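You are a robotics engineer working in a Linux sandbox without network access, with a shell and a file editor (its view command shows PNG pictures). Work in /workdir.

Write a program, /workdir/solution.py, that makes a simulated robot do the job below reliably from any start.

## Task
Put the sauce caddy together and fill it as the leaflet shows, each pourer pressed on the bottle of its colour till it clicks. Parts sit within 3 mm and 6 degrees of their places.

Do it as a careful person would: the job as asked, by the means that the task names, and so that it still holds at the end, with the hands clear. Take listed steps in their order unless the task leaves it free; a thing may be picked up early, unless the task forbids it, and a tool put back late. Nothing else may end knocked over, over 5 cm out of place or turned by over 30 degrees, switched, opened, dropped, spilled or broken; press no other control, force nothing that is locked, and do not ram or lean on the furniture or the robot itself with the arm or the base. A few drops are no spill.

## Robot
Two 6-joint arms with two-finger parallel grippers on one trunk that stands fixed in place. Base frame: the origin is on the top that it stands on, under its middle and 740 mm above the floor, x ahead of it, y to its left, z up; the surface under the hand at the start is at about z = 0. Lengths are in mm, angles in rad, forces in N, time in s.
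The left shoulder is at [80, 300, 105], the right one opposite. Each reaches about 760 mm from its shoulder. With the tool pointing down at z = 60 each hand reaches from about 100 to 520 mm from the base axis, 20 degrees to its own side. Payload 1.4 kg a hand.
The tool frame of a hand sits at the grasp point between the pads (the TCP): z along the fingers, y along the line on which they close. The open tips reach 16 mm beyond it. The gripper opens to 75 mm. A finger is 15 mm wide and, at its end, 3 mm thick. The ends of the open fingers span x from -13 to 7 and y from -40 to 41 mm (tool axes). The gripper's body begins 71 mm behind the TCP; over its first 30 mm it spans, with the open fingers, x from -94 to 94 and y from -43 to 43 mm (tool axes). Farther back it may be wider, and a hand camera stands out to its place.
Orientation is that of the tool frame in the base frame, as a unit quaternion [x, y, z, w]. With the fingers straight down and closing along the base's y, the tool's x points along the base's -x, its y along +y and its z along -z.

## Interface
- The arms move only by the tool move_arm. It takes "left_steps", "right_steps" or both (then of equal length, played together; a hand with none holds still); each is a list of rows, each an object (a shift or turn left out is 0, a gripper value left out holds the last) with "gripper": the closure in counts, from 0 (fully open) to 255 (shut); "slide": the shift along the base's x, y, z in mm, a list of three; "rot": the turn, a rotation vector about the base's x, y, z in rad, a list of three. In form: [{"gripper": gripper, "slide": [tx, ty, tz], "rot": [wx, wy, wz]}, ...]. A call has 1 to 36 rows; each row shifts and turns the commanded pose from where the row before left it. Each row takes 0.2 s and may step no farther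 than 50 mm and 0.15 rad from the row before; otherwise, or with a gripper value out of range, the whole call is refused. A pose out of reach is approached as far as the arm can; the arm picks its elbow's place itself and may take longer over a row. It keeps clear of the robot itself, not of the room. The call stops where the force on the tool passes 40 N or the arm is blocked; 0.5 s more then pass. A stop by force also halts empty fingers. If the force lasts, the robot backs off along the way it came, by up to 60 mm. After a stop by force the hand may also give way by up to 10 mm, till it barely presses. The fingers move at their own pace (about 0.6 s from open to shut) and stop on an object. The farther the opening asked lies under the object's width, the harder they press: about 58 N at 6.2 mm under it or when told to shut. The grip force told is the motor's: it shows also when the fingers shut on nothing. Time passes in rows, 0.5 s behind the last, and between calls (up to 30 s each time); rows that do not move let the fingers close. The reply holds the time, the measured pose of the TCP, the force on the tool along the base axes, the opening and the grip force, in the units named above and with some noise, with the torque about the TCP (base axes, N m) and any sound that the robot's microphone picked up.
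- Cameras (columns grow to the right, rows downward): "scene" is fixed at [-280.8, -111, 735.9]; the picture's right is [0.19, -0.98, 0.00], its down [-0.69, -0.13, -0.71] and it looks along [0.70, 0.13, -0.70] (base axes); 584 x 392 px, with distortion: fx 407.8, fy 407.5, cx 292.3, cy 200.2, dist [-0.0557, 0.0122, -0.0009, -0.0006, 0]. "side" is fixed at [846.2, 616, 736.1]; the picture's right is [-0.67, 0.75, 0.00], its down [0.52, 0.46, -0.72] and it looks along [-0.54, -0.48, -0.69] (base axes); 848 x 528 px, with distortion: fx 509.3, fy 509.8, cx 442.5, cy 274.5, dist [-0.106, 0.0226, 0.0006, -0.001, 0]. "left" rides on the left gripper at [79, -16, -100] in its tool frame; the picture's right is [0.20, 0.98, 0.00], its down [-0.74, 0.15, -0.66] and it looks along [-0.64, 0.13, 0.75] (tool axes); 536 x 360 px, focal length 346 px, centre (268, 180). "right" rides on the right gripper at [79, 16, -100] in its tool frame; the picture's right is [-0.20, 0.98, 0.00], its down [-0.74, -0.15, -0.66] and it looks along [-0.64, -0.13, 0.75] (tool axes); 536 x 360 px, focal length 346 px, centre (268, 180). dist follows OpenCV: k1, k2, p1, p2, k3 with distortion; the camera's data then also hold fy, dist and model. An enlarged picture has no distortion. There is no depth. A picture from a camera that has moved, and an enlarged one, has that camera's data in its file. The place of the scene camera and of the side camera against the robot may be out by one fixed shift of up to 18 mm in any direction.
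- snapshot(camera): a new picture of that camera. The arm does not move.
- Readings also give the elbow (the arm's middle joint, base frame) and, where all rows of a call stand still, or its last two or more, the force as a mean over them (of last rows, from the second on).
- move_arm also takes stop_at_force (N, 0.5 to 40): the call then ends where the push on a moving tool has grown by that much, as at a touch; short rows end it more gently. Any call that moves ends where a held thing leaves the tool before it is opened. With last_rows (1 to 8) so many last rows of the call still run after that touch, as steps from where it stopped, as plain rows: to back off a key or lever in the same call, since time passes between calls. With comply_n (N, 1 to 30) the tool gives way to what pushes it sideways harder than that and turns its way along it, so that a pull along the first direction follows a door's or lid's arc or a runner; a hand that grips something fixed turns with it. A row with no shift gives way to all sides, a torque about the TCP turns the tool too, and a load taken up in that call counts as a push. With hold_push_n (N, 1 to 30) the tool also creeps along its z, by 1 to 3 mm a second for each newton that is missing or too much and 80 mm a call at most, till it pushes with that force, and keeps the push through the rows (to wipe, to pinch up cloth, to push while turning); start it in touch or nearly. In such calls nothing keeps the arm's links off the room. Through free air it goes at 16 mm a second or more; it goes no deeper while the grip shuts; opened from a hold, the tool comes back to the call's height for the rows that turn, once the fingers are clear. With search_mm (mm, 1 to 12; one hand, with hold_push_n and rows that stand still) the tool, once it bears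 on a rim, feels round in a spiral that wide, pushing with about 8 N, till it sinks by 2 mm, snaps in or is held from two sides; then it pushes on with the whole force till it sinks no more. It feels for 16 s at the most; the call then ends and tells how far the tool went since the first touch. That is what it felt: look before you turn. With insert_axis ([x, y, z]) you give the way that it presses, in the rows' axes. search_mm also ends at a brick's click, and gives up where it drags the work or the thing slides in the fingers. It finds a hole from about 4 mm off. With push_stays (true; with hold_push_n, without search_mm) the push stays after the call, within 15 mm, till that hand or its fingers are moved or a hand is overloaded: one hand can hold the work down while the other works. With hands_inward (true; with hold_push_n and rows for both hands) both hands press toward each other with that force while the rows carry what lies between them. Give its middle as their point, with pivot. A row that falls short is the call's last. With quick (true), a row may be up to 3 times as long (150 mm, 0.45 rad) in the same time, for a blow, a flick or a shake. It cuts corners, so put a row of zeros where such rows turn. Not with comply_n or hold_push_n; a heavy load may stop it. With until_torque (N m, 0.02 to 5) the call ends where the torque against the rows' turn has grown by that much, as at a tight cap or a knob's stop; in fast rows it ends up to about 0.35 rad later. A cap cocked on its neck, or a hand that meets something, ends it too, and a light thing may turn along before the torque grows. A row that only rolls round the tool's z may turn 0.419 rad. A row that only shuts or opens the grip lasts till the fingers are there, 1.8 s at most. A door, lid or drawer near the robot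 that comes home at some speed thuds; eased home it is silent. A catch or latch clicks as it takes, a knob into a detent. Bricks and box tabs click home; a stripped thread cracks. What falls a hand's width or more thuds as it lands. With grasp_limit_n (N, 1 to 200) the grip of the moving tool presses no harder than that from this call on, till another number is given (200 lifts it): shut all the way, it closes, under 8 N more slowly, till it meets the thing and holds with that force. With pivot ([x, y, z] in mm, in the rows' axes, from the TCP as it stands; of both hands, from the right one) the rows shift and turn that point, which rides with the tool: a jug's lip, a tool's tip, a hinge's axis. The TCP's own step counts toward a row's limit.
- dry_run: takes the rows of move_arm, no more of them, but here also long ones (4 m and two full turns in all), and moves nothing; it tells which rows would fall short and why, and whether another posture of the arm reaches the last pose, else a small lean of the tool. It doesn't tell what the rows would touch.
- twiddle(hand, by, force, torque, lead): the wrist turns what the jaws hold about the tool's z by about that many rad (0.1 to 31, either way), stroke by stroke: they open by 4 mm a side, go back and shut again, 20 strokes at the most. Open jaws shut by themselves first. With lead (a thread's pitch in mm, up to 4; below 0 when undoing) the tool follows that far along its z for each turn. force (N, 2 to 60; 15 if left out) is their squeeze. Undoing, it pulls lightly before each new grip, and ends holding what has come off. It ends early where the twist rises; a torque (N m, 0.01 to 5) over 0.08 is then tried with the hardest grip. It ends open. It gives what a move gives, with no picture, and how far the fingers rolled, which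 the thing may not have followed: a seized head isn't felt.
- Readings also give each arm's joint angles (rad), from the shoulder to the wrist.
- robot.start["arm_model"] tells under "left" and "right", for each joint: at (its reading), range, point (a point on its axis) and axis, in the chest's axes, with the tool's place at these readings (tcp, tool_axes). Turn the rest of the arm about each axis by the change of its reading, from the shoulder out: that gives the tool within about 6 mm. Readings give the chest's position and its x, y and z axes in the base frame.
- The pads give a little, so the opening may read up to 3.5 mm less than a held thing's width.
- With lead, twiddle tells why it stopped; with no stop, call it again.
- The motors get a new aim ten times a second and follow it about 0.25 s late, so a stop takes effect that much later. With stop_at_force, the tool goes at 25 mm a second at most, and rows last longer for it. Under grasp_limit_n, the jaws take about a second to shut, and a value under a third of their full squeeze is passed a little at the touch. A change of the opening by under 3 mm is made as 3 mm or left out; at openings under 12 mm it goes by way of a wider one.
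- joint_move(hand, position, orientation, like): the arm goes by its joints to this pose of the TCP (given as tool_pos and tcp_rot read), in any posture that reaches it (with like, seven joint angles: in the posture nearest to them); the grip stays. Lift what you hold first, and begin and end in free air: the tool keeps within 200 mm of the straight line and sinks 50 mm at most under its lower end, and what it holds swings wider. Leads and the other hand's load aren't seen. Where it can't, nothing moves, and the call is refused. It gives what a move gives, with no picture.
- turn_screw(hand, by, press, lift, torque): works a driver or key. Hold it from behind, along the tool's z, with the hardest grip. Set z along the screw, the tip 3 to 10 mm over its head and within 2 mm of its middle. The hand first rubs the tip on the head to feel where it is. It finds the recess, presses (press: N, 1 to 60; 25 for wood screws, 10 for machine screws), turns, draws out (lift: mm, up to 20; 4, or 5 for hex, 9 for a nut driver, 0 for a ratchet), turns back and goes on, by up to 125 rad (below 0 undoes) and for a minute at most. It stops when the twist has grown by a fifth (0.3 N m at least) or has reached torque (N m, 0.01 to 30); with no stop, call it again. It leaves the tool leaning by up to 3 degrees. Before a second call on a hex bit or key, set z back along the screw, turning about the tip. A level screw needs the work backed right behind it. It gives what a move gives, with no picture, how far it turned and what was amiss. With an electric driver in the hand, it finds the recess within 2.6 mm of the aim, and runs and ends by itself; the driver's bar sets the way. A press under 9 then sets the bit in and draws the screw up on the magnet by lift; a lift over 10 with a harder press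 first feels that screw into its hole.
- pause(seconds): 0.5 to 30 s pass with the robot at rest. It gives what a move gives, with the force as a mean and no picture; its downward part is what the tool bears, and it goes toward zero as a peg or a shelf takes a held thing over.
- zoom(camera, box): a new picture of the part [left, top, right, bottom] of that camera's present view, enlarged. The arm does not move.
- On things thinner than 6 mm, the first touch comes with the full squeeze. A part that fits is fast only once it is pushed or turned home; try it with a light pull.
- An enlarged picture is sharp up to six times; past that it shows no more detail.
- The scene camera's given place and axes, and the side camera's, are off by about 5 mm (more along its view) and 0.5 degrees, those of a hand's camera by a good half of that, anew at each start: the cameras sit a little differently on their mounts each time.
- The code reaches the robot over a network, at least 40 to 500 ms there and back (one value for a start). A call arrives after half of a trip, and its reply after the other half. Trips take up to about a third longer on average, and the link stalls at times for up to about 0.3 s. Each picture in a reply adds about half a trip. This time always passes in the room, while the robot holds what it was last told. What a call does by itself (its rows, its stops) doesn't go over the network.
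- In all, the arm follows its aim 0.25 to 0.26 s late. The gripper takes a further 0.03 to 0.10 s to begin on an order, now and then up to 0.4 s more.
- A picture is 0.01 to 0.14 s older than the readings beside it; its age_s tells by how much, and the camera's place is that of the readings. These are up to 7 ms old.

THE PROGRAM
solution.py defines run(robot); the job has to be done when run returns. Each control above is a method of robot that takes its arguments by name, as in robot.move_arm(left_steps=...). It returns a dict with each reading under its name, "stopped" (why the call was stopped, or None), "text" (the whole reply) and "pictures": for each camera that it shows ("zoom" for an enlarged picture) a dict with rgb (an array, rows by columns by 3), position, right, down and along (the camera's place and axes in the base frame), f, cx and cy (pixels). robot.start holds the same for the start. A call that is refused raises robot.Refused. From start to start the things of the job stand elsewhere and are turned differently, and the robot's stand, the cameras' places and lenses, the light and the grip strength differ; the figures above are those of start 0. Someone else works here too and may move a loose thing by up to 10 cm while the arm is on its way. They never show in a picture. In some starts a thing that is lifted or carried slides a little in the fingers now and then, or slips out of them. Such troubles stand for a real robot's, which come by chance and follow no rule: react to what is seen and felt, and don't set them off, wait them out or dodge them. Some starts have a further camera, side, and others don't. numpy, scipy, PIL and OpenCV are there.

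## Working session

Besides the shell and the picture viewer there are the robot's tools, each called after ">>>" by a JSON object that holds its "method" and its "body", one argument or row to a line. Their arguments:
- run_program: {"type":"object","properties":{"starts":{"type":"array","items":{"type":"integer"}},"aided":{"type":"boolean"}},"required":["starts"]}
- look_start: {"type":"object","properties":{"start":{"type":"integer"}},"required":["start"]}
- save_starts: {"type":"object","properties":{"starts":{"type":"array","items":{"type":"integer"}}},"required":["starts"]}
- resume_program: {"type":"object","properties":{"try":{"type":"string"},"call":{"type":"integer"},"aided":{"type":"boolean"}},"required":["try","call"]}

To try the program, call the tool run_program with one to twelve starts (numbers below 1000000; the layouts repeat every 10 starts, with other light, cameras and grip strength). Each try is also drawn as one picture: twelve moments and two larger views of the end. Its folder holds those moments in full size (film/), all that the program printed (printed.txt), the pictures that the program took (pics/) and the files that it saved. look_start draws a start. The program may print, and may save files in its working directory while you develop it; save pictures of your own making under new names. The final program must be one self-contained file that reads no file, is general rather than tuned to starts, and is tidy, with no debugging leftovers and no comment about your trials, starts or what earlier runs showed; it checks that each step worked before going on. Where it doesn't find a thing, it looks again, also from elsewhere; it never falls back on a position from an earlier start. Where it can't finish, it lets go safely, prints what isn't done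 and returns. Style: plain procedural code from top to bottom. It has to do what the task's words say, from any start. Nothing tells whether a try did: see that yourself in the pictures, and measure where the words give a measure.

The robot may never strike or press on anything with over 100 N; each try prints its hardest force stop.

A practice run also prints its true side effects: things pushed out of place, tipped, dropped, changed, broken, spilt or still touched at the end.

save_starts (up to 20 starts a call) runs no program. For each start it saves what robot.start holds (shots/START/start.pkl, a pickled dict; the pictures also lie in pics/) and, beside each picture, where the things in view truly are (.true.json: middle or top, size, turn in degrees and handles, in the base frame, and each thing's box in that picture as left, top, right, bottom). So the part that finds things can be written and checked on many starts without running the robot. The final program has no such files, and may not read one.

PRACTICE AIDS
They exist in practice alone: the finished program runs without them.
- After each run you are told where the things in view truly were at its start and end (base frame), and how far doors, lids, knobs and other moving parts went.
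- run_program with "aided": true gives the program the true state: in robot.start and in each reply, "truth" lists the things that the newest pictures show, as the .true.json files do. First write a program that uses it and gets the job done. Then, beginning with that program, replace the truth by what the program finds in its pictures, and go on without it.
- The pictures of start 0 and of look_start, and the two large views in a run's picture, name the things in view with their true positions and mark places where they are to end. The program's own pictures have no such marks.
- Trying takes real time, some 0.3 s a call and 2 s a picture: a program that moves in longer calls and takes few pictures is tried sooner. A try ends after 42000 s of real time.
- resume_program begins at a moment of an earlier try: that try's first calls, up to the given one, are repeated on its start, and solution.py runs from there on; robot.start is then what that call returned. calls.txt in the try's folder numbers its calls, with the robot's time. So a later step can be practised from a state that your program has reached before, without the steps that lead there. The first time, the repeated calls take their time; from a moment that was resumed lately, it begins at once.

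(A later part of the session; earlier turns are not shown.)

```bash
cd /workdir; cat src/a_head.py src/b_things.py src/c_arms.py
```

```text
"""Put the sauce caddy together and fill it as its leaflet shows.

Lengths are in mm, angles in rad, poses are 4x4 matrices. One Kalman filter holds
where the things are and how the arms and cameras err; it is fed by fitting the
outlines of the things to the pictures. Every grasp and path is planned against it.
"""
from contextlib import contextmanager, suppress

import cv2
import numpy as np
from scipy.sparse.csgraph import dijkstra
from scipy.spatial.distance import cdist
from scipy.spatial.transform import Rotation

# ------------------------------------------------------------------ geometry

X, Y, Z = 0, 1, 2


def rot(axis, angle):
    """Poses that turn by the given angles about a coordinate axis."""
    T = np.zeros(np.shape(angle) + (4, 4))
    i, j = (axis + 1) % 3, (axis + 2) % 3
    T[..., axis, axis] = T[..., 3, 3] = 1
    T[..., i, i] = T[..., j, j] = np.cos(angle)
    T[..., j, i] = np.sin(angle)
    T[..., i, j] = -T[..., j, i]
    return T


def shift(x, y, z):
    """Poses that shift by the given lengths."""
    T = np.zeros(np.broadcast(x, y, z).shape + (4, 4)) + np.eye(4)
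    T[..., 0, 3], T[..., 1, 3], T[..., 2, 3] = x, y, z
    return T


def inv(T):
    return np.linalg.inv(T)


def length(v):
    return np.sqrt((v * v).sum(-1))


def apply(T, points):
    return points @ np.swapaxes(T[..., :3, :3], -1, -2) + T[..., None, :3, 3]


def from_step(step):
    """The pose for a step: three shifts and a rotation vector."""
    T = shift(step[..., 0], step[..., 1], step[..., 2])
    T[..., :3, :3] = Rotation.from_rotvec(step[..., 3:]).as_matrix()
    return T


def to_step(T):
    return np.concatenate([T[..., :3, 3], Rotation.from_matrix(T[..., :3, :3]).as_rotvec()], -1)


def between(A, B):
    """The step from pose A to pose B along and about the outer axes."""
    step = to_step(B @ inv(A))
    step[..., :3] = B[..., :3, 3] - A[..., :3, 3]
    return step


def stepped(T, step):
    """A pose after a step along and about the outer axes."""
    moved = from_step(step) @ T
    moved[..., :3, 3] = T[..., :3, 3] + step[..., :3]
    return moved


def glide(A, B, count):
    """Poses on the straight way from A to B, both included."""
    return stepped(A, np.linspace(0, 1, count)[:, None] * between(A, B))


def heading(T):
    return np.arctan2(T[..., 1, 0] - T[..., 0, 1], T[..., 0, 0] + T[..., 1, 1])


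def lean(T):
    return np.arccos(np.clip(T[..., 2, 2], -1, 1))


def upright(T, z=0.0):
    return shift(T[0, 3], T[1, 3], z) @ rot(Z, heading(T))


def pointing(azimuth, tilt):
    """A tool with a level closing line, its fingers tilted from straight down towards the azimuth."""
    return rot(Z, azimuth) @ rot(Y, np.pi - tilt)


def grid(*ranges):
    return np.stack(np.meshgrid(*ranges, indexing="ij"), -1).reshape(-1, len(ranges)).astype(float)


def sigmas(mm, degrees):
    return np.r_[np.broadcast_to(mm, 3), np.radians(np.broadcast_to(degrees, 3))]


def box(low, high, frame=np.eye(4)):
    """A solid is (pose, half sizes, whether it is round)."""
    low, high = np.array(low, float), np.array(high, float)
    return frame @ shift(*(low + high) / 2), abs(high - low) / 2, False


def cylinder(radius, bottom, top, frame=np.eye(4)):
    return frame @ shift(0, 0, (bottom + top) / 2), np.array([radius, radius, (top - bottom) / 2]), True


def distance(points, solid):
    frame, half, is_round = solid
    p = (points - frame[:3, 3]) @ frame[:3, :3]
    d = np.stack([length(p[:, :2]), abs(p[:, 2])], 1) - half[1:] if is_round else abs(p) - half
    return length(np.maximum(d, 0)) + np.minimum(d.max(1), 0)


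def shadowed(points, eye, solid):
    """Which points the solid hides from the eye."""
    frame, half, is_round = solid
    half = half - 0.3
    p = (points - frame[:3, 3]) @ frame[:3, :3]
    ray = (eye - points) @ frame[:3, :3] + 1e-9
    enter, leave = (-np.sign(ray) * half - p) / ray, (np.sign(ray) * half - p) / ray
    if is_round:
        square = length(ray[:, :2]) ** 2
        middle = -(p * ray)[:, :2].sum(1) / square
        chord = np.sqrt(np.maximum(middle ** 2 - (length(p[:, :2]) ** 2 - half[0] ** 2) / square, 0))
        enter[:, 0], leave[:, 0] = middle - chord, middle + chord
    return np.minimum(leave.min(1), 1) > np.maximum(enter.max(1), 0)


# ------------------------------------------------------------------ the things

# Hues as (log red/green, log blue/green) against the grey of the table.
HUES = {"red": (1.0, -0.08), "blue": (-0.38, 0.47), "yellow": (0.26, -1.12), "green": (-0.44, -0.34),
        "bamboo": (0.25, -0.58), "pine": (0.165, -0.32), "walnut": (0.36, -0.2)}


def along(lines, spacing):
    """Points along straight lines, and the direction of the line at each."""
    points, directions = [], []
    for a, b in np.array(lines, float):
        count = max(1, int(length(b - a) / spacing))
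        points.append(a + (np.arange(count)[:, None] + 0.5) / count * (b - a))
        directions.append(np.tile((b - a) / length(b - a), (count, 1)))
    return np.vstack(points), np.vstack(directions)


def prism(corners, front, back):
    """The edges of a polygon in x and z, drawn out along y."""
    lines = []
    for (x0, z0), (x1, z1) in zip(corners, corners[1:] + corners[:1]):
        lines += [((x0, y, z0), (x1, y, z1)) for y in (front, back)] + [((x0, front, z0), (x0, back, z0))]
    return lines


def rectangle(half, bottom, top):
    return [(-half, bottom), (half, bottom), (half, top), (-half, top)]


def mirrored(corners):
    return corners + [(-x, z) for x, z in reversed(corners)]


def angular_model(colour, lines, solids, skin, grasps, grip, turns):
    return dict(colour=colour, edges=along(lines, 3), solids=solids, skin=skin, paint=skin,
                grasps=np.array(grasps), grip=grip, turns=rot(Z, np.arange(turns) * 2 * np.pi / turns))


def round_model(colour, profile, rims, tiers, grasp_height, grip, painted=np.inf):
    """A thing that is round about z: its profile (radius, z), and which corners of that show as rims."""
    profile = np.array(profile, float)
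    angle = np.arange(8) * np.pi / 4
    skin = np.vstack([np.c_[r * np.cos(angle), r * np.sin(angle), np.full(8, z)]
                      for r, bottom, top in tiers for z in np.linspace(bottom, top, int((top - bottom) / 20) + 2)])
    grasps = shift(0, 0, grasp_height) @ pointing(0, np.radians(np.arange(-40, 61, 10)))
    lying = shift(-profile[-1, 1] / 2, 0, tiers[0][0]) @ rot(Y, np.pi / 2)
    return dict(colour=colour, profile=profile, rims=rims, solids=[cylinder(*t) for t in tiers], skin=skin, lying=lying,
                paint=skin[skin[:, 2] < painted], grasps=grasps, grip=grip, turns=rot(Z, np.arange(36) * np.pi / 18))


def board_grasps(places):
    """Grasps at (x, z) of a board, with tilts between the given degrees."""
    return [shift(x, 0, z) @ pointing(0, np.radians(tilt)) for x, z, least, most in places for tilt in range(least, most + 1, 5)]


def caddy_model():
    lines = prism(rectangle(93.7, 0.7, 46), -64.25, 64.25)
    solids, grasps = [box((-93.5, -64.25, 0), (93.5, 64.25, 6))], []
    for s in (-1, 1):
        lines += [((a, 56.2 * s, 46), (b, 56.2 * s, 46)) for a, b in ((-84, -35), (-24, 24), (35, 84))]
        lines += [((85.7 * s, a, 46), (85.7 * s, b, 46)) for a, b in ((-55, -5), (5, 55))]
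        solids += [box((-93.5, 56.2 * s, 0), (93.5, 64.25 * s, 46)), box((85.7 * s, -64.25, 0), (93.5 * s, 64.25, 46))]
        for wall in (shift(0, 60.2 * s, 38), shift(89.5 * s, 0, 38) @ rot(Z, np.pi / 2)):
            grasps += [wall @ pointing(way, np.radians(tilt)) for way in (0, np.pi) for tilt in range(-30, 41, 10)]
    skin = grid(np.linspace(-93.5, 93.5, 11), np.linspace(-64.25, 64.25, 8), (0, 23, 46))
    skin = skin[(abs(skin[:, :2]) > (93, 64)).any(1)]
    return angular_model("bamboo", lines, solids, skin, grasps, 8, 1)


def holder_model():
    lines, solids, grasps = prism(rectangle(60, 0.4, 4.8), -75, 75), [box((-60, -75, 0), (60, 75, 5))], []
    for s, y in grid((-1, 1), (-60, 0, 60)):
        for side in (-1, 1):
            lines += prism([(44 * s, 5), (56 * s, 5), (56 * s, 17), (44 * s, 17)], y + 3.7 * side, y + 9 * side)
            solids.append(box((44 * s, y + 3.7 * side, 5), (56 * s, y + 9 * side, 17)))
        grasps += [shift(56 * s, y, 24) @ pointing((s > 0) * np.pi, np.radians(tilt)) for tilt in range(20, 51, 5)]
    return angular_model("pine", lines, solids, grid(np.linspace(-60, 60, 7), np.linspace(-75, 75, 9), [5]), grasps, 18, 1)


def divider_model():
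    lines = prism(mirrored([(59, 0.9), (59, 39.9), (4, 39.9), (4, 20.2)]), -3, 3)
    solids = [box((-59, -3, 0), (59, 3, 20)), box((-59, -3, 0), (-4, 3, 40)), box((4, -3, 0), (59, 3, 40))]
    skin = grid(np.linspace(-59, 59, 9), (-3, 3), (0, 20, 40))
    return angular_model("walnut", lines, solids, skin, board_grasps([(-42, 35, 0, 55), (-22, 33, -20, 55), (20, 33, -20, 20)]), 6, 2)


def handle_model():
    outline = [(25.5, 0.9), (25.5, 19.7), (33.6, 19.7), (33.6, 0.9), (88.5, 0.9), (88.5, 39.6), (45, 39.6), (45, 150)]
    lines = prism(mirrored(outline), -3, 3) + prism(rectangle(33.2, 110, 135.7), -3, 3)
    solids = [box((-25.5, -3, 0), (25.5, 3, 20)), box((-88, -3, 20), (88, 3, 40)), box((-45, -3, 20), (45, 3, 110)),
              box((-45, -3, 136), (45, 3, 150))]
    for s in (-1, 1):
        solids += [box((33.5 * s, -3, 0), (88 * s, 3, 40)), box((33 * s, -3, 100), (45 * s, 3, 150))]
    skin = np.vstack([grid(np.linspace(-88, 88, 11), (-3, 3), (0, 20, 40)),
                      grid(np.linspace(-45, 45, 6), (-3, 3), (60, 80, 100, 150)), grid((-45, 45), (-3, 3), [125])])
    grasps = board_grasps([(-37, 65, 55, 65), (-37, 80, 40, 70), (-37, 95, 15, 80), (0, 143, -20, 60)])
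    return angular_model("walnut", lines, solids, skin, grasps, 6, 2)


def leaflet_model():
    """The leaflet leans back from its front edge, with the wall right behind it. It has two rows of four drawings."""
    face = shift(0, -96, 0) @ rot(X, -np.pi / 6)
    solids = [box((-210, 0, 0), (210, 60, 306), face), box((-210, -70, 0), (210, 96, 30)),
              box((-3000, 92, 0), (3000, 200, 900))]
    corners = apply(face, np.array([(x, 0, z) for x, z in rectangle(210, 0, 306)], float))
    drawings = (grid((-152, -51, 51, 152), [0], (58, 188))[:, None] + grid((-22, 0, 22), [0], (-12, 8))).reshape(-1, 3)
    paper = np.vstack([grid((-204, -101, 0, 101, 204), [0], (20, 100, 150, 228)), grid(range(-180, 181, 60), [0], (8, 143)),
                       grid((40, 110, 180), [0], [290])])
    round_it = np.vstack([grid((-235, 235), [0], (20, 80, 140, 200)), grid(range(-180, 181, 60), [0], [-25])])
    marks = [apply(face, points) for points in (drawings, paper, round_it)]
    return dict(angular_model("white", list(zip(corners, np.roll(corners, 1, 0))), solids, marks[1], [], 0, 1), marks=marks)


SAUCES = ("red", "blue", "yellow")
BOARDS = ["first divider", "second divider", "handle board"]
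BOTTLES = [colour + " bottle" for colour in SAUCES]
POURERS = [colour + " pourer" for colour in SAUCES]
POTS = ["chilli pot", "pepper shaker", "toothpick pot"]
MODELS = {
    "leaflet": leaflet_model(), "caddy": caddy_model(), "holder": holder_model(),
    "first divider": divider_model(), "second divider": divider_model(), "handle board": handle_model(),
    "chilli pot": round_model(
        "white", [(20, 0), (22, 2), (22.1, 58.4), (22.5, 58.5), (22.5, 62.5), (5, 69), (6.6, 72.9), (6.6, 76.8), (5, 78)],
        [1, 4, 7], [(22, 0, 62.5), (13, 62, 66), (6, 66, 78)], 60, 44),
    "pepper shaker": round_model(
        "black", [(20, 0), (21.9, 1.8), (21.9, 66.5), (21.2, 67), (21.2, 72.5), (20.2, 74.3), (17, 76.5), (8, 78.5)],
        [1, 2], [(22, 0, 66), (21, 65, 73), (17, 73, 76.5)], 60, 44, 60),
    "toothpick pot": round_model(
        "green", [(20, 0), (22, 1.8), (21.8, 60.2), (21.6, 60.3), (21.5, 68.7), (19.5, 70.5), (2.75, 70.5)],
        [1, 2, 6], [(21.7, 0, 68), (20, 68, 70)], 60, 44, 60),
}
for sauce in SAUCES:
    MODELS[sauce + " bottle"] = round_model(
        sauce, [(20, 0), (21.9, 2), (21.9, 66.7), (9.9, 88.8), (10, 102.5), (8.5, 104.2), (6.75, 104.2)],
        [1, 4, 6], [(22, 0, 67), (18, 67, 74), (14, 74, 81), (10, 81, 102.5)], 64, 44)
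    MODELS[sauce + " pourer"] = round_model(
        sauce, [(14, 0), (14.5, 0.3), (14.55, 15.8), (13, 16.9), (5.9, 16.9), (3.5, 30.2), (2, 30.2)],
        [1, 2, 6], [(14.5, 0, 16), (3.7, 16, 30)], 19, 29)

# Where the boards stand in their holder, and where the leaflet puts each part: (on what, pose).
# The caddy's label is on its -y side.
IN_HOLDER = dict(zip(BOARDS, shift(0, (-60, 0, 60), 5)))
SLOTS = shift((-29.5, 29.5), 0, 6) @ rot(Z, np.pi / 2)
PLACES = {"first divider": ("caddy", SLOTS[0]), "second divider": ("caddy", SLOTS[1]),
          "handle board": ("caddy", shift(0, 0, 6))}
PLACES.update({name: ("caddy", shift(x, 29.5, 6)) for name, x in zip(BOTTLES, (-59, 0, 59))})
PLACES.update({name: (bottle, shift(0, 0, 91.5)) for name, bottle in zip(POURERS, BOTTLES)})
PLACES.update({name: ("caddy", shift(x, -29.5, 6)) for name, x in zip(POTS, (-59, 0, 59))})


def outline(name, eye):
    """Points on the lines that a thing shows to an eye in its own frame, and their directions."""
    model = MODELS[name]
    if "edges" in model:
        return model["edges"]
    lines, bearing, profile = [], np.arctan2(eye[1], eye[0]), model["profile"]
    radius, height = profile[:-1].T
    flare, rise = np.diff(profile, axis=0).T
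    # A stretch of the profile faces the eye where the cosine of the angle from the bearing is above its graze.
    grazes = (radius + flare * (eye[2] - height) / np.maximum(rise, 1e-6)) / length(eye[:2])
    for k, graze in enumerate(grazes):
        if rise[k] > 4 and abs(graze) < 1:
            for a in bearing + np.arccos(graze) * np.array([-1, 1]):
                lines.append([(r * np.cos(a), r * np.sin(a), z) for r, z in profile[k:k + 2]])
        r, z = profile[k + 1]
        angle = np.linspace(0, 2 * np.pi, int(2.5 * r) + 12)
        rim = np.c_[r * np.cos(bearing + angle), r * np.sin(bearing + angle), np.full(len(angle), z)]
        facing = np.cos((angle[1:] + angle[:-1]) / 2)[:, None] > grazes[k:k + 2]
        shown = facing.any(1) if k + 1 in model["rims"] else facing[:, -1] & ~facing[:, 0]
        lines += list(zip(rim[:-1][shown], rim[1:][shown]))
    return along(lines, 2)


# ------------------------------------------------------------------ the arms

SIDE = {"left": 1.0, "right": -1.0}
OTHER = {"left": "right", "right": "left"}
LOWEST = np.array([-2.583, -1.536, 0.035, -1.536, 0.035, -2.059])
HIGHEST = np.array([3.019, 2.059, 3.054, 1.536, 3.107, 2.059])
UPPER_ARM, FOREARM, WRIST, TOOL = shift(0, 0, 264), shift(-60, 0, 245), shift(0, 0, 74.1), shift(44.2, 0, 166.1)
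PARKED = {"left": np.array([-0.4, -0.5, 1.3, 1.0, 1.57, 0]), "right": np.array([0.15, -0.5, 1.2, 1.1, 1.57, 0])}

# Balls (x, y, z, radius) that cover the upper arm, the forearm and the wrist.
LINK_BALLS = [np.array([[0, 0, z, 44] for z in (60, 110, 160, 210)] + [[0, 0, 264, 60]], float),
              np.array([[-68, 0, 22, 56], [-60, 0, 245, 46]] + [[-60, 0, z, 40] for z in (65, 110, 155, 200)], float),
              np.array([[0, 0, 37, 38], [0, 0, 74, 38], [-32, 0, 74, 36], [-62, 0, 74, 38]], float)]
STAND = [cylinder(50, 0, 90), cylinder(24, 0, 620, shift(0, 0, 64) @ rot(Y, -0.303)), cylinder(75, 640, 780, shift(-150, 0, 0))]
for side in SIDE.values():
    STAND += [box((22, 300 * side - 102, 0), (98, 300 * side + 102, 20)), cylinder(50, 0, 140, shift(65, 300 * side, 0))]
# The robot keeps its arms a little farther than that from their own feet.
FEET = [solid for y in (-300, 300) for solid in (cylinder(60, 0, 120, shift(65, y, 0)), box((22, y - 105, 0), (98, y + 105, 50)))]


def hand_balls(hand, opening):
    """Balls that cover the fingers, the gripper's body and its camera, in the tool frame."""
    balls = []
    for z in (14, 8, 1, -7, -16, -26, -37, -49, -61):
        r = np.interp(-z, (-16, 0, 20, 40, 60), (1.6, 3, 5.5, 9, 13))
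        heel = np.interp(-z, (-16, 0, 20, 40, 55, 62), (-6, -20, -37, -57, -80, -97)) + r
        for x in np.linspace(7 - r, heel, int((7 - r - heel) / max(9, 1.6 * r)) + 2):
            balls += [[x, s * (opening / 2 + r), z, r] for s in (-1, 1)]
    balls += [[x, y, -83, 13] for x in (-84, -64, -44, -24, -6) for y in (-33, -11, 11, 33)]
    balls += [[-44, 0, -108, 31], [-44, 0, -132, 31], [-80, 0, -102, 16], [86, -18 * SIDE[hand], -108, 19]]
    return np.array(balls + [[x, -0.2 * SIDE[hand] * x, -108, 8] for x in (-5, 10, 25, 40, 55, 68)])


def link_poses(hand, q):
    """Upper arm, forearm, wrist and tool at the joint angles q."""
    s = SIDE[hand]
    upper = shift(60, 300 * s, 105) @ rot(Z, -s * q[..., 0]) @ shift(20, 0, 0) @ rot(Y, q[..., 1])
    fore = upper @ UPPER_ARM @ rot(Y, q[..., 2])
    wrist = fore @ FOREARM @ rot(Y, q[..., 3])
    return upper, fore, wrist, wrist @ WRIST @ rot(X, -s * (q[..., 4] - np.pi / 2)) @ rot(Z, -s * q[..., 5]) @ TOOL


def tool_at(hand, q):
    return link_poses(hand, q)[3]


def angles_for(hand, T):
    """The joint angles that put the tool at T, and the mm of reach left over."""
    s, upper, fore = SIDE[hand], UPPER_ARM[2, 3], length(FOREARM[:3, 3])
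    centre = (T @ inv(TOOL))[..., :3, 3] - (60, 300 * s, 105)
    bearing = np.arctan2(centre[..., 1], centre[..., 0])
    M = rot(Z, -bearing) @ T
    pitch = np.arctan2(M[..., 0, 2], M[..., 2, 2]) % (2 * np.pi)
    out = length(centre[..., :2]) - 20 - WRIST[2, 3] * np.sin(pitch)
    up = centre[..., 2] - WRIST[2, 3] * np.cos(pitch)
    bend = np.arccos(np.clip((out ** 2 + up ** 2 - upper ** 2 - fore ** 2) / (2 * upper * fore), -1, 1))
    shoulder = np.arctan2(out, up) - np.arctan2(fore * np.sin(bend), upper + fore * np.cos(bend))
    elbow = bend + np.arctan2(-FOREARM[0, 3], FOREARM[2, 3])
    q = [-s * bearing, shoulder, elbow, pitch - shoulder - elbow,
         np.pi / 2 + s * np.arcsin(np.clip(M[..., 1, 2], -1, 1)), -s * np.arctan2(M[..., 1, 0], M[..., 1, 1])]
    return np.stack(q, -1), upper + fore - np.hypot(out, up)


def joint_loads(hand, q):
    """The torques (N m) that the arm's weight puts on its joints."""
    upper, fore, wrist, tool = link_poses(hand, q)
    centre = (wrist @ WRIST)[:3, 3]
    joints = [(upper[:3, 1], upper[:3, 3]), (fore[:3, 1], fore[:3, 3]), (wrist[:3, 1], wrist[:3, 3]),
              (-SIDE[hand] * wrist[:3, 0], centre), (-SIDE[hand] * tool[:3, 2], centre)]
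    places = np.array([upper @ (0, 0, 132, 1), fore @ (-54, 0, 121, 1), wrist @ (0, 0, 64, 1), tool @ (-44, 0, -100, 1)])[:, :3]
    weights = np.array([14.4, 9.6, 8.5, 6.9]) / 1000
    loads = [0.0]
    for j, (axis, point) in enumerate(joints):
        lever = weights[min(j, 3):] @ (places[min(j, 3):] - point)
        loads.append(axis[1] * lever[0] - axis[0] * lever[1])
    return np.array(loads)
```

```bash
cd /workdir; cat src/d_belief.py src/e_vision.py | head -420
```

```text
# ------------------------------------------------------------------ what is believed

rig = {}      # the robot, its last reply, its cameras' data and the pictures worth keeping
arms = {}     # for each hand: its posture as read, its commanded pose, its opening and what it holds
belief = {}   # the filter's state: a pose or six joint values under each key
rests_on = {}  # for each thing: the thing or hand that carries it, or None for the table

# How far each error of an arm may go, in degrees for each joint: a fixed offset, a sag for each N m,
# a backlash, and what is left, which changes as the arm moves.
JOINT_ERRORS = {"offset": 2.5, "sag": (0, 0.15, 0.35, 0.5, 1, 1), "backlash": 0.15, "slack": 0.08}
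KEYS = ["stand", "scene", "side"] + list(MODELS) + [(h, e) for h in SIDE for e in ("mount", "eye", *JOINT_ERRORS)]
SPAN = {key: slice(6 * i, 6 * i + 6) for i, key in enumerate(KEYS)}
covariance = np.zeros((6 * len(KEYS), 6 * len(KEYS)))
first_belief, first_doubts = {}, np.zeros(len(covariance))  # what was believed before any fit
NOWHERE = shift(0, 0, -5000)
chance = np.random.default_rng(0)


def believe(key, value, sigma):
    """Begin anew with one part of the state."""
    belief[key] = first_belief[key] = value
    first_doubts[SPAN[key]] = sigma
    covariance[SPAN[key], :] = covariance[:, SPAN[key]] = 0
    doubt(key, sigma)



def doubt(key, sigma, frame=np.eye(4)):
    """Add to the uncertainty of one part of the state, along and about the axes of a frame."""
    steps = to_step(frame @ from_step(np.diag(sigma)) @ inv(frame))
    covariance[SPAN[key], SPAN[key]] += steps.T @ steps


def doubt_the_rig():
    """How uncertain the arms and cameras are before any picture."""
    believe("stand", np.eye(4), sigmas(5, 1))
    for camera in ("scene", "side"):
        believe(camera, np.eye(4), sigmas((10, 10, 13), 0.5))
    for hand in SIDE:
        believe((hand, "mount"), np.eye(4), sigmas(0.7, 0.2))
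        believe((hand, "eye"), np.eye(4), sigmas((2.2, 2.2, 5), 0.35))
        for error, size in JOINT_ERRORS.items():
            believe((hand, error), np.zeros(6), np.radians(size) * np.ones(6))


def remember():
    return dict(belief), dict(rests_on), covariance.copy()


def recall(state):
    belief.update(state[0])
    rests_on.update(state[1])
    covariance[:] = state[2]


def put(name, carrier, pose, sigma):
    rests_on[name] = carrier
    believe(name, pose, sigma)


def lose(name):
    """A thing that is not found counts as far below the table, out of everything's way."""
    rig["last seen"][name] = pose_of(name)
    put(name, None, NOWHERE, np.zeros(6))


def is_lost(name):
    return pose_of(name)[2, 3] < NOWHERE[2, 3] / 2


def nudged(value, step):
    return value + step if value.ndim == 1 else value @ from_step(step)


def base_of(hand):
    foot = shift(60, 300 * SIDE[hand], 0)
    return belief["stand"] @ foot @ belief[hand, "mount"] @ inv(foot)


def posture_of(hand, q, swing):
    """Joint readings, with the load on each joint and the side of its backlash that it lies on."""
    loads = joint_loads(hand, q)
    return dict(q=q, loads=loads, sides=np.r_[swing, np.tanh(loads[1:] / 0.05)])


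def true_angles(hand, posture):
    return (posture["q"] + belief[hand, "offset"] + belief[hand, "slack"]
            + belief[hand, "sag"] * posture["loads"] + belief[hand, "backlash"] * posture["sides"])


def reading_for(hand, angles):
    """What the joints read when they truly stand at these angles."""
    return 2 * angles - true_angles(hand, posture_of(hand, angles, 0))


def pose_of(name, postures=None):
    """Where a thing, a hand or (None) the table truly is."""
    if name is None:
        return np.eye(4)
    if name in SIDE:
        return base_of(name) @ tool_at(name, true_angles(name, (postures or arms)[name]))
    return pose_of(rests_on[name], postures) @ belief[name]


def keys_of(name):
    """The parts of the state that the pose of a thing, a hand or the table depends on."""
    if name in SIDE:
        return ["stand"] + [(name, error) for error in ("mount", *JOINT_ERRORS)]
    return [name] + keys_of(rests_on[name]) if name else []


def camera_pose(picture):
    camera = picture["camera"]
    seat = pose_of(camera, picture["arms"]) @ rig["eyes"][camera] if camera in SIDE else rig["eyes"][camera]
    return seat @ belief[(camera, "eye") if camera in SIDE else camera]


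def seen_from(picture, name):
    return inv(camera_pose(picture)) @ pose_of(name, picture["arms"])


def sensitivity(picture, name):
    """How the pose of a thing against a camera changes with the state."""
    camera = picture["camera"]
    keys = keys_of(name) + (keys_of(camera) + [(camera, "eye")] if camera in SIDE else [camera])
    slope, back = np.zeros((6, len(covariance))), inv(seen_from(picture, name))
    for key in dict.fromkeys(keys):
        value, poses = belief[key], []
        for step in 1e-5 * np.eye(6):
            belief[key] = nudged(value, step)
            poses.append(seen_from(picture, name))
        belief[key] = value
        slope[:, SPAN[key]] = to_step(back @ np.array(poses)).T / 1e-5
    return slope


def age_slack(hand, q):
    """Forget the leftover error of an arm, the more the farther it has moved since it was last seen."""
    keep, key = np.exp(-length(q - arms[hand]["seen at"]) / 0.4), (hand, "slack")
    arms[hand]["seen at"] = q
    belief[key] = keep * belief[key]
    covariance[SPAN[key], :] *= keep
    covariance[:, SPAN[key]] *= keep
    doubt(key, np.full(6, np.radians(JOINT_ERRORS["slack"]) * np.sqrt(1 - keep ** 2)))


def absorb(slope, miss, weight):
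    """One Kalman update; the weight is the inverse covariance of the miss."""
    gain = covariance @ slope.T @ weight
    step = gain @ miss
    covariance[:] -= gain @ slope @ covariance
    covariance[:] = (covariance + covariance.T) / 2
    for key in belief:
        belief[key] = nudged(belief[key], step[SPAN[key]])


def carried_by(name):
    """The things that a thing or hand carries, also by way of others."""
    return [other for other in rests_on if name in keys_of(rests_on[other]) or (name, "mount") in keys_of(other)]


def held_by(hand):
    return next((name for name in rests_on if rests_on[name] == hand), None)


def solids_of(names, postures=None):
    solids = []
    for name in names:
        pose = pose_of(name, postures)
        solids += [(pose @ frame, half, is_round) for frame, half, is_round in MODELS[name]["solids"]]
    return solids


def arm_balls(hand, angles, tool_balls):
    """The centres and radii of the balls that cover an arm at these true angles."""
    sets = LINK_BALLS + [tool_balls]
    centres = [apply(base_of(hand) @ pose, balls[:, :3]) for pose, balls in zip(link_poses(hand, angles), sets)]
    return np.concatenate(centres, -2), np.concatenate([balls[:, 3] for balls in sets])


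# ------------------------------------------------------------------ seeing

FITS, FITS_WELL = 0.5, 0.75
FIT_FLOOR = np.diag(sigmas(0.25, 0.1) ** 2)
COMPASS = np.array([(np.cos(a), np.sin(a)) for a in np.arange(12) * np.pi / 6])
TABLE = grid(np.arange(-160, 840, 8), np.arange(-470, 620, 8), [0])


def given_pose(shot):
    T = shift(*shot["position"])
    T[:3, :3] = Rotation.from_matrix(np.array([shot["right"], shot["down"], shot["along"]]).T).as_matrix()
    return T


def tones(rgb):
    """Hue (two values) and brightness, as logarithms."""
    level = np.log(rgb.astype("f4") + 4)
    return np.stack([level[..., 0] - level[..., 1], level[..., 2] - level[..., 1], level.max(-1)], -1)


def planned_picture(camera, shot):
    return dict(camera=camera, f=shot["f"], centre=np.array([shot["cx"], shot["cy"]]) - 0.5,
                size=np.array(shot["rgb"].shape[1::-1]), arms={hand: dict(arms[hand]) for hand in SIDE})


def zoom_box(camera, point, radius):
    """The box that shows a ball about a point in a fixed camera, or None if it is out of view."""
    shot = rig["shots"][camera]
    size = np.array(shot["rgb"].shape[1::-1])
    p = apply(inv(rig["eyes"][camera] @ belief[camera]), point[None])[0]
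    flat = p[:2] / p[2]
    square, bend = flat @ flat, shot.get("dist", (0, 0))
    middle = (shot["cx"], shot["cy"]) + shot["f"] * flat * (1 + bend[0] * square + bend[1] * square ** 2)
    if p[2] < 100 or square > 1.5 or (middle < 0).any() or (middle > size).any():
        return None
    half = size / 2 * np.clip(2 * shot["f"] * radius / p[2] / size[1], 1 / 6, 1)
    middle = np.clip(middle, half, size - half)
    return np.r_[middle - half, middle + half].astype(int).tolist()


def take_picture(camera, point=None, radius=None):
    """A picture of a hand's camera, or of a fixed camera enlarged about a point."""
    if camera in SIDE:
        shot = rig["robot"].snapshot(camera=camera)["pictures"][camera]
        note_angles(camera, angles_for(camera, given_pose(shot) @ inv(rig["eyes"][camera]))[0])
    else:
        frame = zoom_box(camera, point, radius)
        if frame is None:
            return None
        shot = rig["robot"].zoom(camera=camera, box=frame)["pictures"]["zoom"]
    sample = tones(shot["rgb"][::6, ::6]).reshape(-1, 3) - np.r_[rig["casts"][camera], 0]
    grey = np.percentile(sample[length(sample[:, :2]) < max(0.15, length(sample[:, :2]).min() + 0.01), 2], 55)
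    return dict(planned_picture(camera, shot), rgb=cv2.GaussianBlur(shot["rgb"], (0, 0), 0.9),
                grey=np.r_[rig["casts"][camera], grey])


def project(picture, points):
    return points[..., :2] / np.maximum(points[..., 2:], 1) * picture["f"] + picture["centre"]


def in_frame(picture, pixels, border=3):
    return ((pixels > border) & (pixels < picture["size"] - 1 - border)).all(-1)


def in_sight(picture, points, ignore=()):
    """Which points lie in a picture with neither the robot nor a known thing before them."""
    camera = camera_pose(picture)
    eye, shown = camera[:3, 3], in_frame(picture, project(picture, apply(inv(camera), points)))
    if not shown.any():
        return shown
    rays = points[shown] - eye
    depth = length(rays)[:, None]
    clear = np.ones(len(rays), bool)
    for hand, posture in picture["arms"].items():
        centres, radii = arm_balls(hand, true_angles(hand, posture), hand_balls(hand, posture["opening"]))
        radii = radii + (1.5 if hand == picture["camera"] else 5)
        gaps = length(centres - eye)
        ahead = rays @ (centres - eye).T / depth
        hit = (gaps ** 2 - ahead ** 2 < radii ** 2) & (ahead > 0) & (ahead < depth) & (gaps > radii + 15)
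        clear &= ~hit.any(1)
    for solid in STAND + solids_of([name for name in rests_on if name not in ignore], picture["arms"]):
        offset, size = solid[0][:3, 3] - eye, length(solid[1])
        near = clear & (offset @ offset - (rays @ offset / depth[:, 0]) ** 2 < size ** 2)
        if near.any():
            clear[near] = ~shadowed(eye + rays[near], eye, solid)
    shown[shown] = clear
    return shown


def cell_of(picture, pixels):
    return np.moveaxis(np.clip(pixels + 0.5, 0, picture["size"] - 1).astype(int), -1, 0)


def tint(picture, pixels, colour):
    """How well the pixels have a colour, from 0 to 1."""
    column, row = cell_of(picture, pixels)
    tone = tones(picture["rgb"][row, column]) - picture["grey"]
    if colour in HUES:
        hue = np.array(HUES[colour])
        strength = tone[..., :2] @ hue / (hue @ hue)
        stray = length(tone[..., :2] - strength[..., None] * hue) / (0.05 + 0.09 * length(hue))
        return np.exp(-0.5 * (stray ** 2 + (np.log(np.maximum(strength, 0.01)) / 0.3) ** 2))
    level = (tone[..., 2] - 0.1) / 0.35 if colour == "white" else (-tone[..., 2] - 0.25) / 0.45
    return np.clip(level, 0, 1) * np.exp(-0.5 * (length(tone[..., :2]) / 0.15) ** 2)


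def edge_maps(picture):
    """For each of six directions, how near each pixel is to an edge that runs across it, from 0 to 255."""
    if "edges" not in picture:
        level = np.log(picture["rgb"].mean(-1, dtype="f4") + 20)
        slopes = np.stack([cv2.Sobel(level, -1, *order) for order in ((1, 0), (0, 1))], -1) / 4
        parts = abs(slopes @ COMPASS[:6].T.astype("f4"))
        across = np.maximum(parts - 1.5 * np.roll(parts, 3, -1), 0) ** 2
        strength = (255 * across / (across + 0.045 ** 2)).astype("u1")
        picture["edges"] = cv2.GaussianBlur(cv2.dilate(strength, np.ones((5, 5))), (0, 0), 2)
    return picture["edges"]


def contour_likeness(name, picture, poses):
    """How much of a round thing's contour has edges along it, and not across it."""
    points, directions = (part[::5] for part in outline(name, np.array([300.0, 0, 300])))
    eyes = -(poses[:, None, :3, 3] @ poses[:, :3, :3])[:, 0]
    facing = poses @ rot(Z, np.arctan2(eyes[:, 1], eyes[:, 0]))
    pixels = project(picture, apply(facing, points))
    tangents = project(picture, apply(facing, points + directions)) - pixels
    way = np.round(np.arctan2(tangents[..., 1], tangents[..., 0]) * 6 / np.pi).astype(int)
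    column, row = cell_of(picture, pixels)
    maps = edge_maps(picture)
    marks = (maps[row, column, (way + 3) % 6] / 255 - maps[row, column, way % 6] / 255) * in_frame(picture, pixels)
    return 2 * np.maximum(marks.mean(1), 0) ** 2


def likeness(name, picture, poses, shown=slice(None), margin=0.3):
    """How much of a thing's colour there is within its outline and not round it; white is told by its contour."""
    model = MODELS[name]
    if model["colour"] == "white" and "profile" in model:
        return contour_likeness(name, picture, poses)
    pixels = project(picture, apply(poses, model["paint"]))
    middle = pixels.mean(1, keepdims=True)
    reach = (pixels - middle) @ COMPASS.T
    rim = np.take_along_axis(pixels, reach.argmax(1)[..., None], 1)
    halo = rim + COMPASS * (2 + margin * reach.max(1).min(1))[:, None, None]
    shares = []
    for spots in ((middle + (1 - margin / 2) * (pixels - middle))[:, shown], halo):
        counted = in_frame(picture, spots)
        shares.append((tint(picture, spots, model["colour"]) * counted).sum(1) / (counted.sum(1) + 1))
    return shares[0] * (1 - shares[1]) ** (2 if "profile" in model else 1)


def roughly_aligned(name, picture, pose, spread):
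    """The pose, among those that are likely, at which a thing best covers its colour."""
    shown = in_sight(picture, apply(pose_of(name, picture["arms"]), MODELS[name]["paint"]), [name])
    root, best = np.linalg.cholesky(spread), np.zeros(6)
    for scale, margin in ((1.3, 0.3), (0.5, 0.1), (0.25, 0.03), (0.15, 0.03)):
        tries = best + scale * chance.normal(size=(400, 6))
        scores = likeness(name, picture, pose @ from_step(tries @ root.T), shown, margin) - 0.004 * (tries ** 2).sum(1)
        best = tries[np.argsort(-scores)[:6]].mean(0)
    return pose @ from_step(root @ best)


def edges_across(image, pixels, normals, reach):
    """The edges that lie within reach pixels across an outline: their offsets and their weights."""
    steps = np.arange(-reach - 2, reach + 3)
    strip = 0
    for aside in (-1.5, 0, 1.5):
        spots = pixels[:, None] + normals[:, None] * steps[:, None] + aside * normals[:, None, ::-1] * (1, -1)
        strip = strip + cv2.remap(image, spots.astype("f4"), None, cv2.INTER_LINEAR, borderMode=cv2.BORDER_REPLICATE) / np.float32(3)
    change = strip[:, 2:] - strip[:, :-2]
    grey = change.mean(-1)
    size = np.sqrt(grey ** 2 + 2 * length(change - grey[..., None]) ** 2)
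    before, here, after = size[:, :-2], size[:, 1:-1], size[:, 2:]
    offsets = steps[2:-2] + np.clip(0.5 * (before - after) / np.minimum(before - 2 * here + after, -1e-6), -0.5, 0.5)
    contrast = here * ((here >= before) & (here > after)) / (strip[:, 2:-2].mean(-1) + 20)
    return offsets, contrast ** 2 / (contrast ** 2 + 0.06 ** 2)


def visible_outline(name, picture):
    """The part of a thing's outline that a picture should show, or None if that is too little."""
    pose = pose_of(name, picture["arms"])
    points, directions = outline(name, inv(seen_from(picture, name))[:3, 3])
    shown = in_sight(picture, apply(pose, points))
    return (points[shown], directions[shown]) if shown.sum() >= max(20, 0.15 * len(points)) else None


def fit_outline(name, picture, points, directions, spread):
    """Fit a thing's outline to the edges of a picture, from several first guesses.

    Gives its pose against the camera, the inverse covariance of that,
    and the share of the outline that lies on edges.
    """
    def geometry(T):
        inside = apply(T, points)
        pixels = project(picture, inside)
        tangents = project(picture, apply(T, points + 0.1 * directions)) - pixels
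        normals = tangents[:, ::-1] * (1, -1) / (length(tangents)[:, None] + 1e-9)
        pull = np.c_[normals, -(normals * inside[:, :2]).sum(1) / inside[:, 2]] * picture["f"] / inside[:, 2:] @ T[:3, :3]
        return pixels, normals, np.c_[pull, np.cross(points, pull)]

    def descend(pose, widest):
        for width in np.r_[np.geomspace(max(widest, 1.5 * finest), finest, 5), finest]:
            pixels, normals, slopes = geometry(pose)
            offsets, strengths = edges_across(picture["rgb"], pixels, normals, int(2.5 * width + 2))
            strengths *= in_frame(picture, pixels)[:, None]
            step, drift = np.zeros(6), to_step(inv(expected) @ pose)
            for _ in range(3):
                claims = strengths * np.exp(-0.5 * ((offsets - (slopes @ step)[:, None]) / width) ** 2)
                support = claims.sum(1) / (claims.sum(1) + 0.15)
                targets = (claims * offsets).sum(1) / (claims.sum(1) + 1e-9)
                weighted = slopes.T * support * min(0.5, 60 / len(points)) / width ** 2
                step = np.linalg.solve(weighted @ slopes + prior, weighted @ targets - prior @ drift)
            pose = pose @ from_step(step)
        drift = to_step(inv(expected) @ pose)
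        return support.mean() - 0.002 * drift @ prior @ drift, drift, weighted @ slopes, support.mean()

    first = expected = seen_from(picture, name)
    pixel_mm = np.median(apply(expected, points)[:, 2]) / picture["f"]
    motion = geometry(expected)[2].T @ geometry(expected)[2] / len(points)  # pixels squared for a step
    blur, prior, finest = np.sqrt(np.trace(motion @ spread)), np.linalg.inv(3 * spread), np.hypot(0.8, 0.3 / pixel_mm)
    rough = blur > max(4, 2.5 / pixel_mm)
    if rough:
        first = roughly_aligned(name, picture, expected, spread)
    best = descend(first, 1.5 * min(blur, max(3, 3 / pixel_mm)))
    for _ in range(40 if rough else 4):
        if best[3] < (0.85 if rough else 0.82):
            size = chance.uniform(1, np.clip(blur * pixel_mm, 4, 6)) / pixel_mm
            jump = chance.multivariate_normal(np.zeros(6), np.linalg.inv(motion / size ** 2 + prior / 2))
            fit = descend(expected @ from_step(best[1] + jump), chance.uniform(1, 3) / pixel_mm)
            best = fit if fit[0] > best[0] else best
    _, drift, information, support = best
    unpulled = np.linalg.solve(information + 1e-2 * prior, prior @ drift)
    return expected @ from_step(drift + unpulled), information, support


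def fit_noise(name, picture, points):
    """The covariance that every fit has; a thing's distance shows only in its size."""
    middle = points.mean(0)
    depth = np.r_[0.15 * (middle - inv(seen_from(picture, name))[:3, 3]) / length(points - middle).mean(), 0, 0, 0]
    return FIT_FLOOR + np.outer(depth, depth)
```

```bash
cd /workdir; cat src/d_belief.py src/e_vision.py | tail -n +421
```

```text
def observe(name, picture):
    """Look for a thing where it is believed to be, and learn from it if it is there.

    Gives the share of its outline that fits, or None if the picture can't tell.
    """
    lines = picture and visible_outline(name, picture)
    if not lines:
        return None
    if picture["camera"] in SIDE:
        age_slack(picture["camera"], picture["arms"][picture["camera"]]["q"])
    slope = sensitivity(picture, name)
    spread = slope @ covariance @ slope.T + fit_noise(name, picture, lines[0])
    pose, information, support = fit_outline(name, picture, *lines, spread)
    miss = to_step(inv(seen_from(picture, name)) @ pose)
    weight = information @ np.linalg.inv(np.eye(6) + spread @ information)
    if miss @ weight @ miss > 30:
        return min(support, FITS - 0.15)
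    if support > FITS:
        absorb(slope, miss, weight)
    return support



def confirm(name, pictures):
    """How well the pictures that show most of a thing agree that it is where it is believed to be.

    Gives the share of its outline that fits; 0 if they don't agree, and then nothing is learnt; None if none can tell.
    """
    def detail(picture):
        lines = visible_outline(name, picture)
        return len(lines[0]) * min(picture["f"] / length(seen_from(picture, name)[:3, 3]), 2) if lines else 0

    before = remember()
    shares = [observe(name, picture) for picture in sorted(pictures, key=detail, reverse=True)[:8]]
    shares = [share for share in shares if share is not None]
    if not shares:
        return None
    if np.mean(shares + [FITS - 0.08]) > FITS:
        return np.mean(shares)
    recall(before)
    return 0.0


def adjust(names, pictures, spread):
    """Find the errors of the rig and the poses of these things anew, so that they agree with all the pictures at once.

    The spread is how far a thing may be from where a picture is now expected to show it, in mm and degrees.
    """
    for hand in SIDE:
        belief[hand, "slack"] = np.zeros(6)
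    sightings = []
    for picture in pictures:
        for name in names:
            lines = visible_outline(name, picture)
            if lines:
                slope = sensitivity(picture, name)
                leeway = np.diag(sigmas(*spread) ** 2) if spread else slope @ covariance @ slope.T + FIT_FLOOR
                pose, information, support = fit_outline(name, picture, *lines, leeway)
                if support > FITS + 0.1:
                    sightings.append((name, picture, pose, information))
    firm = np.flatnonzero(first_doubts > 0)
    slack = np.r_[tuple(SPAN[hand, "slack"] for hand in SIDE)]
    free = np.setdiff1d(firm, slack)
    for limit in (300, 60, 20, 10, 10):
        offset = np.zeros(len(covariance))
        for key, first in first_belief.items():
            offset[SPAN[key]] = belief[key] - first if first.ndim == 1 else to_step(inv(first) @ belief[key])
        total, pull = np.diag(1 / first_doubts[free] ** 2), -offset[free] / first_doubts[free] ** 2
        for name, picture, pose, information in sightings:
            slope, miss = sensitivity(picture, name), to_step(inv(seen_from(picture, name)) @ pose)
            noise = FIT_FLOOR + slope[:, slack] * first_doubts[slack] ** 2 @ slope[:, slack].T
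            weight = information @ np.linalg.inv(np.eye(6) + noise @ information)
            weighted = slope[:, free].T @ weight / (1 + miss @ weight @ miss / limit)
            total, pull = total + weighted @ slope[:, free], pull + weighted @ miss
        step = np.zeros(len(covariance))
        step[free] = np.linalg.solve(total, pull)
        for key in belief:
            belief[key] = nudged(belief[key], step[SPAN[key]])
    covariance[:] = np.diag(first_doubts ** 2)
    covariance[np.ix_(free, free)] = 2 * np.linalg.inv(total)


def close_ups(names):
    """Pictures of these things by each fixed camera that has a view of the first."""
    points = np.vstack([apply(pose_of(name), MODELS[name]["skin"]) for name in names])
    middle = (points.min(0) + points.max(0)) / 2
    cameras = [c for c in rig["fixed"] if visible_outline(names[0], planned_picture(c, rig["shots"][c]))]
    pictures = [take_picture(camera, middle, length(points - middle).max()) for camera in cameras]
    return [picture for picture in pictures if picture]


def candidates(name, pictures, stance):
    """The poses on the table, or on the caddy's floor, at which the pictures show most of a thing's colour and shape."""
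    model, parts = MODELS[name], {part: stance @ inv(pose_of(name)) @ pose_of(part) for part in [name] + carried_by(name)}
    small, size = "profile" in model, length(apply(stance, model["skin"])[:, :2]).max()
    turns = np.arange(1 if small and lean(stance) < 1 else 8) * np.pi / 4
    in_caddy = small & (abs(apply(inv(pose_of("caddy")), TABLE)) < (93, 64, 50)).all(1)
    floors = TABLE + np.outer(in_caddy, (0, 0, 6))
    spots = floors + apply(stance, model["paint"]).mean(0) * (0, 0, 1)
    cameras, hits = [inv(camera_pose(picture)) for picture in pictures], 0
    for picture, camera in zip(pictures, cameras):
        pixels = project(picture, apply(camera, spots))
        hits = hits + tint(picture, pixels, model["colour"]) * in_frame(picture, pixels)
    solids = STAND + solids_of([other for other in rests_on if other not in parts])
    free = np.min([distance(spots, solid) for solid in solids], 0) > 13
    chosen = chance.permutation(np.flatnonzero(free & ((hits > 0.3) | (model["colour"] == "white"))))
    if name in rig["last seen"]:
        chosen = chosen[np.argsort(length(spots[chosen] - rig["last seen"][name][:3, 3]))]
    chosen = chosen[:16000 // len(turns) // len(parts)]
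    if not len(chosen):
        return []
    floors, spots, sights = floors[chosen], spots[chosen], []
    for picture, camera in zip(pictures, cameras):
        eye = inv(camera)[:3, 3]
        behind = eye + (spots - eye) * (eye[2] - floors[:, 2:] - 2) / (eye[2] - spots[:, 2:])
        sights.append(in_sight(picture, behind if small and name not in rig["last seen"] else spots, parts))
    sights = np.array(sights)

    def score(places, index):
        total, poses = np.zeros(len(places)), shift(*places[:, :3].T) @ rot(Z, places[:, 3])
        for picture, camera, shown in zip(pictures, cameras, sights[:, index]):
            if shown.any():
                total[shown] += sum(likeness(part, picture, camera @ poses[shown] @ pose) for part, pose in parts.items())
        return total / len(parts) - 0.08 * sights[:, index].sum(0)

    index = np.repeat(np.arange(len(spots)), len(turns))
    places = np.c_[floors[index], np.tile(turns, len(spots))]
    scores, found = score(places, index), []
    while len(found) < 8 and scores.max() > 0.03:
        k = scores.argmax()
        best = places[k]
        for scale in (0.3, 0.12, 0.05) if len(turns) > 1 else (0.1,):
            tries = best + scale * chance.normal(size=(100, 4)) * (size, size, 0, 1.2 * (len(turns) > 1))
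            marks = score(tries, np.full(len(tries), index[k]))
            best = tries[marks.argmax()]
        found.append((marks.max(), shift(*best[:3]) @ rot(Z, best[3]) @ stance))
        scores[(length(places[:, :2] - places[k, :2]) < max(size, 35)) & (places[:, 3] == places[k, 3])] = 0
    return [pose for _, pose in sorted(found, key=lambda entry: -entry[0])]


def on_table(mm, degrees=0.0, pose=np.eye(4)):
    """Sigmas for a thing that slides and turns on a level top, in its own axes."""
    return (sigmas((mm, mm, 0.1), (0.05, 0.05, degrees)).reshape(2, 3) ** 2 @ pose[:3, :3] ** 2).ravel() ** 0.5


def rack():
    for board, place in IN_HOLDER.items():
        put(board, "holder", place, sigmas((2, 0.5, 0.2), (1, 0.1, 0.4)))


def guesses(name, pictures):
    """Where a lost thing may be, the likeliest first: what it rests on, its pose on that, and the sigmas."""
    model, last = MODELS[name], rig["last seen"].get(name)
    seats = [("holder", IN_HOLDER[name])] if name in BOARDS else []
    for sigma in (sigmas((1, 0.7, 0.3), 0.3), sigmas((8, 3, 7), (4, 4, 1))):
        for carrier, place in seats + [PLACES[name]] if name in PLACES and last is not None else []:
            if length((pose_of(carrier) @ place - last)[:2, 3]) < 80:
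                yield carrier, place, sigma
    stances = [] if name in BOARDS else [np.eye(4)] + ([model["lying"]] if "lying" in model and last is not None else [])
    for stance in stances:
        for pose in candidates(name, pictures, stance)[:8 if last is None else 4]:
            if name == "caddy" and last is not None and np.cos(heading(pose) - heading(last)) < 0:
                pose = pose @ rot(Z, np.pi)
            carrier = "caddy" if (pose @ inv(stance))[2, 3] > 3 else None
            yield carrier, inv(pose_of(carrier)) @ pose, on_table(6, 0 if "profile" in model and lean(pose) < 1 else 6, pose)


def search(name, pictures, least):
    """Find a lost thing: the guess is kept whose outline fits best, if more than the least share of it does."""
    before = remember()
    best = (least, before)
    for guess in guesses(name, pictures):
        put(name, *guess)
        parts = [name] + carried_by(name)
        views = [picture for picture in pictures if visible_outline(name, picture)]
        views += close_ups(parts) if len(views) < 5 else []
        share = confirm(name, views)
        if share:
            shares = [share] + [confirm(part, views) for part in parts[1:]]
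            share = np.mean([share for share in shares if share is not None])
            best = (share, remember()) if share > best[0] else best
        say('guess', name, guess[0], 'lean %.0f' % np.degrees(lean(guess[1])), pose_of(name)[:3, 3], share)
        recall(before)
        if best[0] > FITS_WELL - 0.05:
            break
    recall(best[1])
    return not is_lost(name)


def place_leaflet(guess, pictures):
    """Fit the leaflet's outline from a guess, and learn nothing else from it."""
    before = remember()
    put("leaflet", None, guess, on_table(15, 2))
    confirm("leaflet", pictures)
    pose = pose_of("leaflet")
    recall(before)
    put("leaflet", None, pose, on_table(0))


def find_leaflet(pictures):
    """Find the leaflet, which faces the work, by its coloured drawings on white paper."""
    drawings, paper, round_it = MODELS["leaflet"]["marks"]
    looks = []
    for picture in pictures:
        pixels = grid(*map(np.arange, picture["size"]))
        tone = tones(picture["rgb"]) - picture["grey"]
        warm = np.clip((tone[..., 0] - tone[..., 1] - 0.1) / 0.2, 0, 1).T
        looks.append((picture, warm, tint(picture, pixels, "white").reshape(warm.shape)))

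    def score(places):
        total = 0
        for picture, warm, white in looks:
            poses = inv(camera_pose(picture)) @ shift(places[:, 0], places[:, 1], 0) @ rot(Z, places[:, 2])
            for points, image in ((drawings, warm), (paper, 0.7 * white - warm), (round_it, -0.3 * white - 0.5 * warm)):
                pixels = project(picture, apply(poses, points))
                column, row = cell_of(picture, pixels)
                total = total + (image[column, row] * in_frame(picture, pixels)).mean(1)
        return total / len(looks)

    places = grid(np.arange(200, 900, 20), np.arange(-520, 600, 20), np.arange(-0.9, 0.91, 0.12))
    places[:, 2] += np.arctan2(places[:, 1], places[:, 0] - 330) - np.pi / 2
    places = places[length(places[:, :2] - (300, 0)) > 250]
    for scale in (1.0, 0.5, 0.2):
        scores = np.concatenate([score(part) for part in np.array_split(places, 10)])
        leaders = places[np.argsort(-scores)[:30]]
        places = np.repeat(leaders, 40, 0) + scale * chance.normal(size=(1200, 3)) * (10, 10, 0.05)
    if scores.max() < 0.25:
        return False
    place_leaflet(shift(*leaders[0, :2], 0) @ rot(Z, leaders[0, 2]), pictures)
    return True


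def label_side(pictures):
    """Above 0 if the pictures show the caddy's red label on its -y side, below 0 if on the other."""
    vote = 0.0
    for picture in pictures:
        for s in (-1, 1):
            spots = apply(pose_of("caddy"), grid(np.linspace(-50, 50, 21), [65 * s], (16, 19, 27, 30)))
            pixels = project(picture, apply(inv(camera_pose(picture)), spots[in_sight(picture, spots)]))
            facing = inv(seen_from(picture, "caddy"))[:3, 3] - (0, 64 * s, 23)
            if len(pixels) > 20 and s * facing[1] > 0.15 * length(facing):
                vote -= s * np.mean(tint(picture, pixels, "red") - 0.5 * tint(picture, pixels, "bamboo"))
    return vote
```

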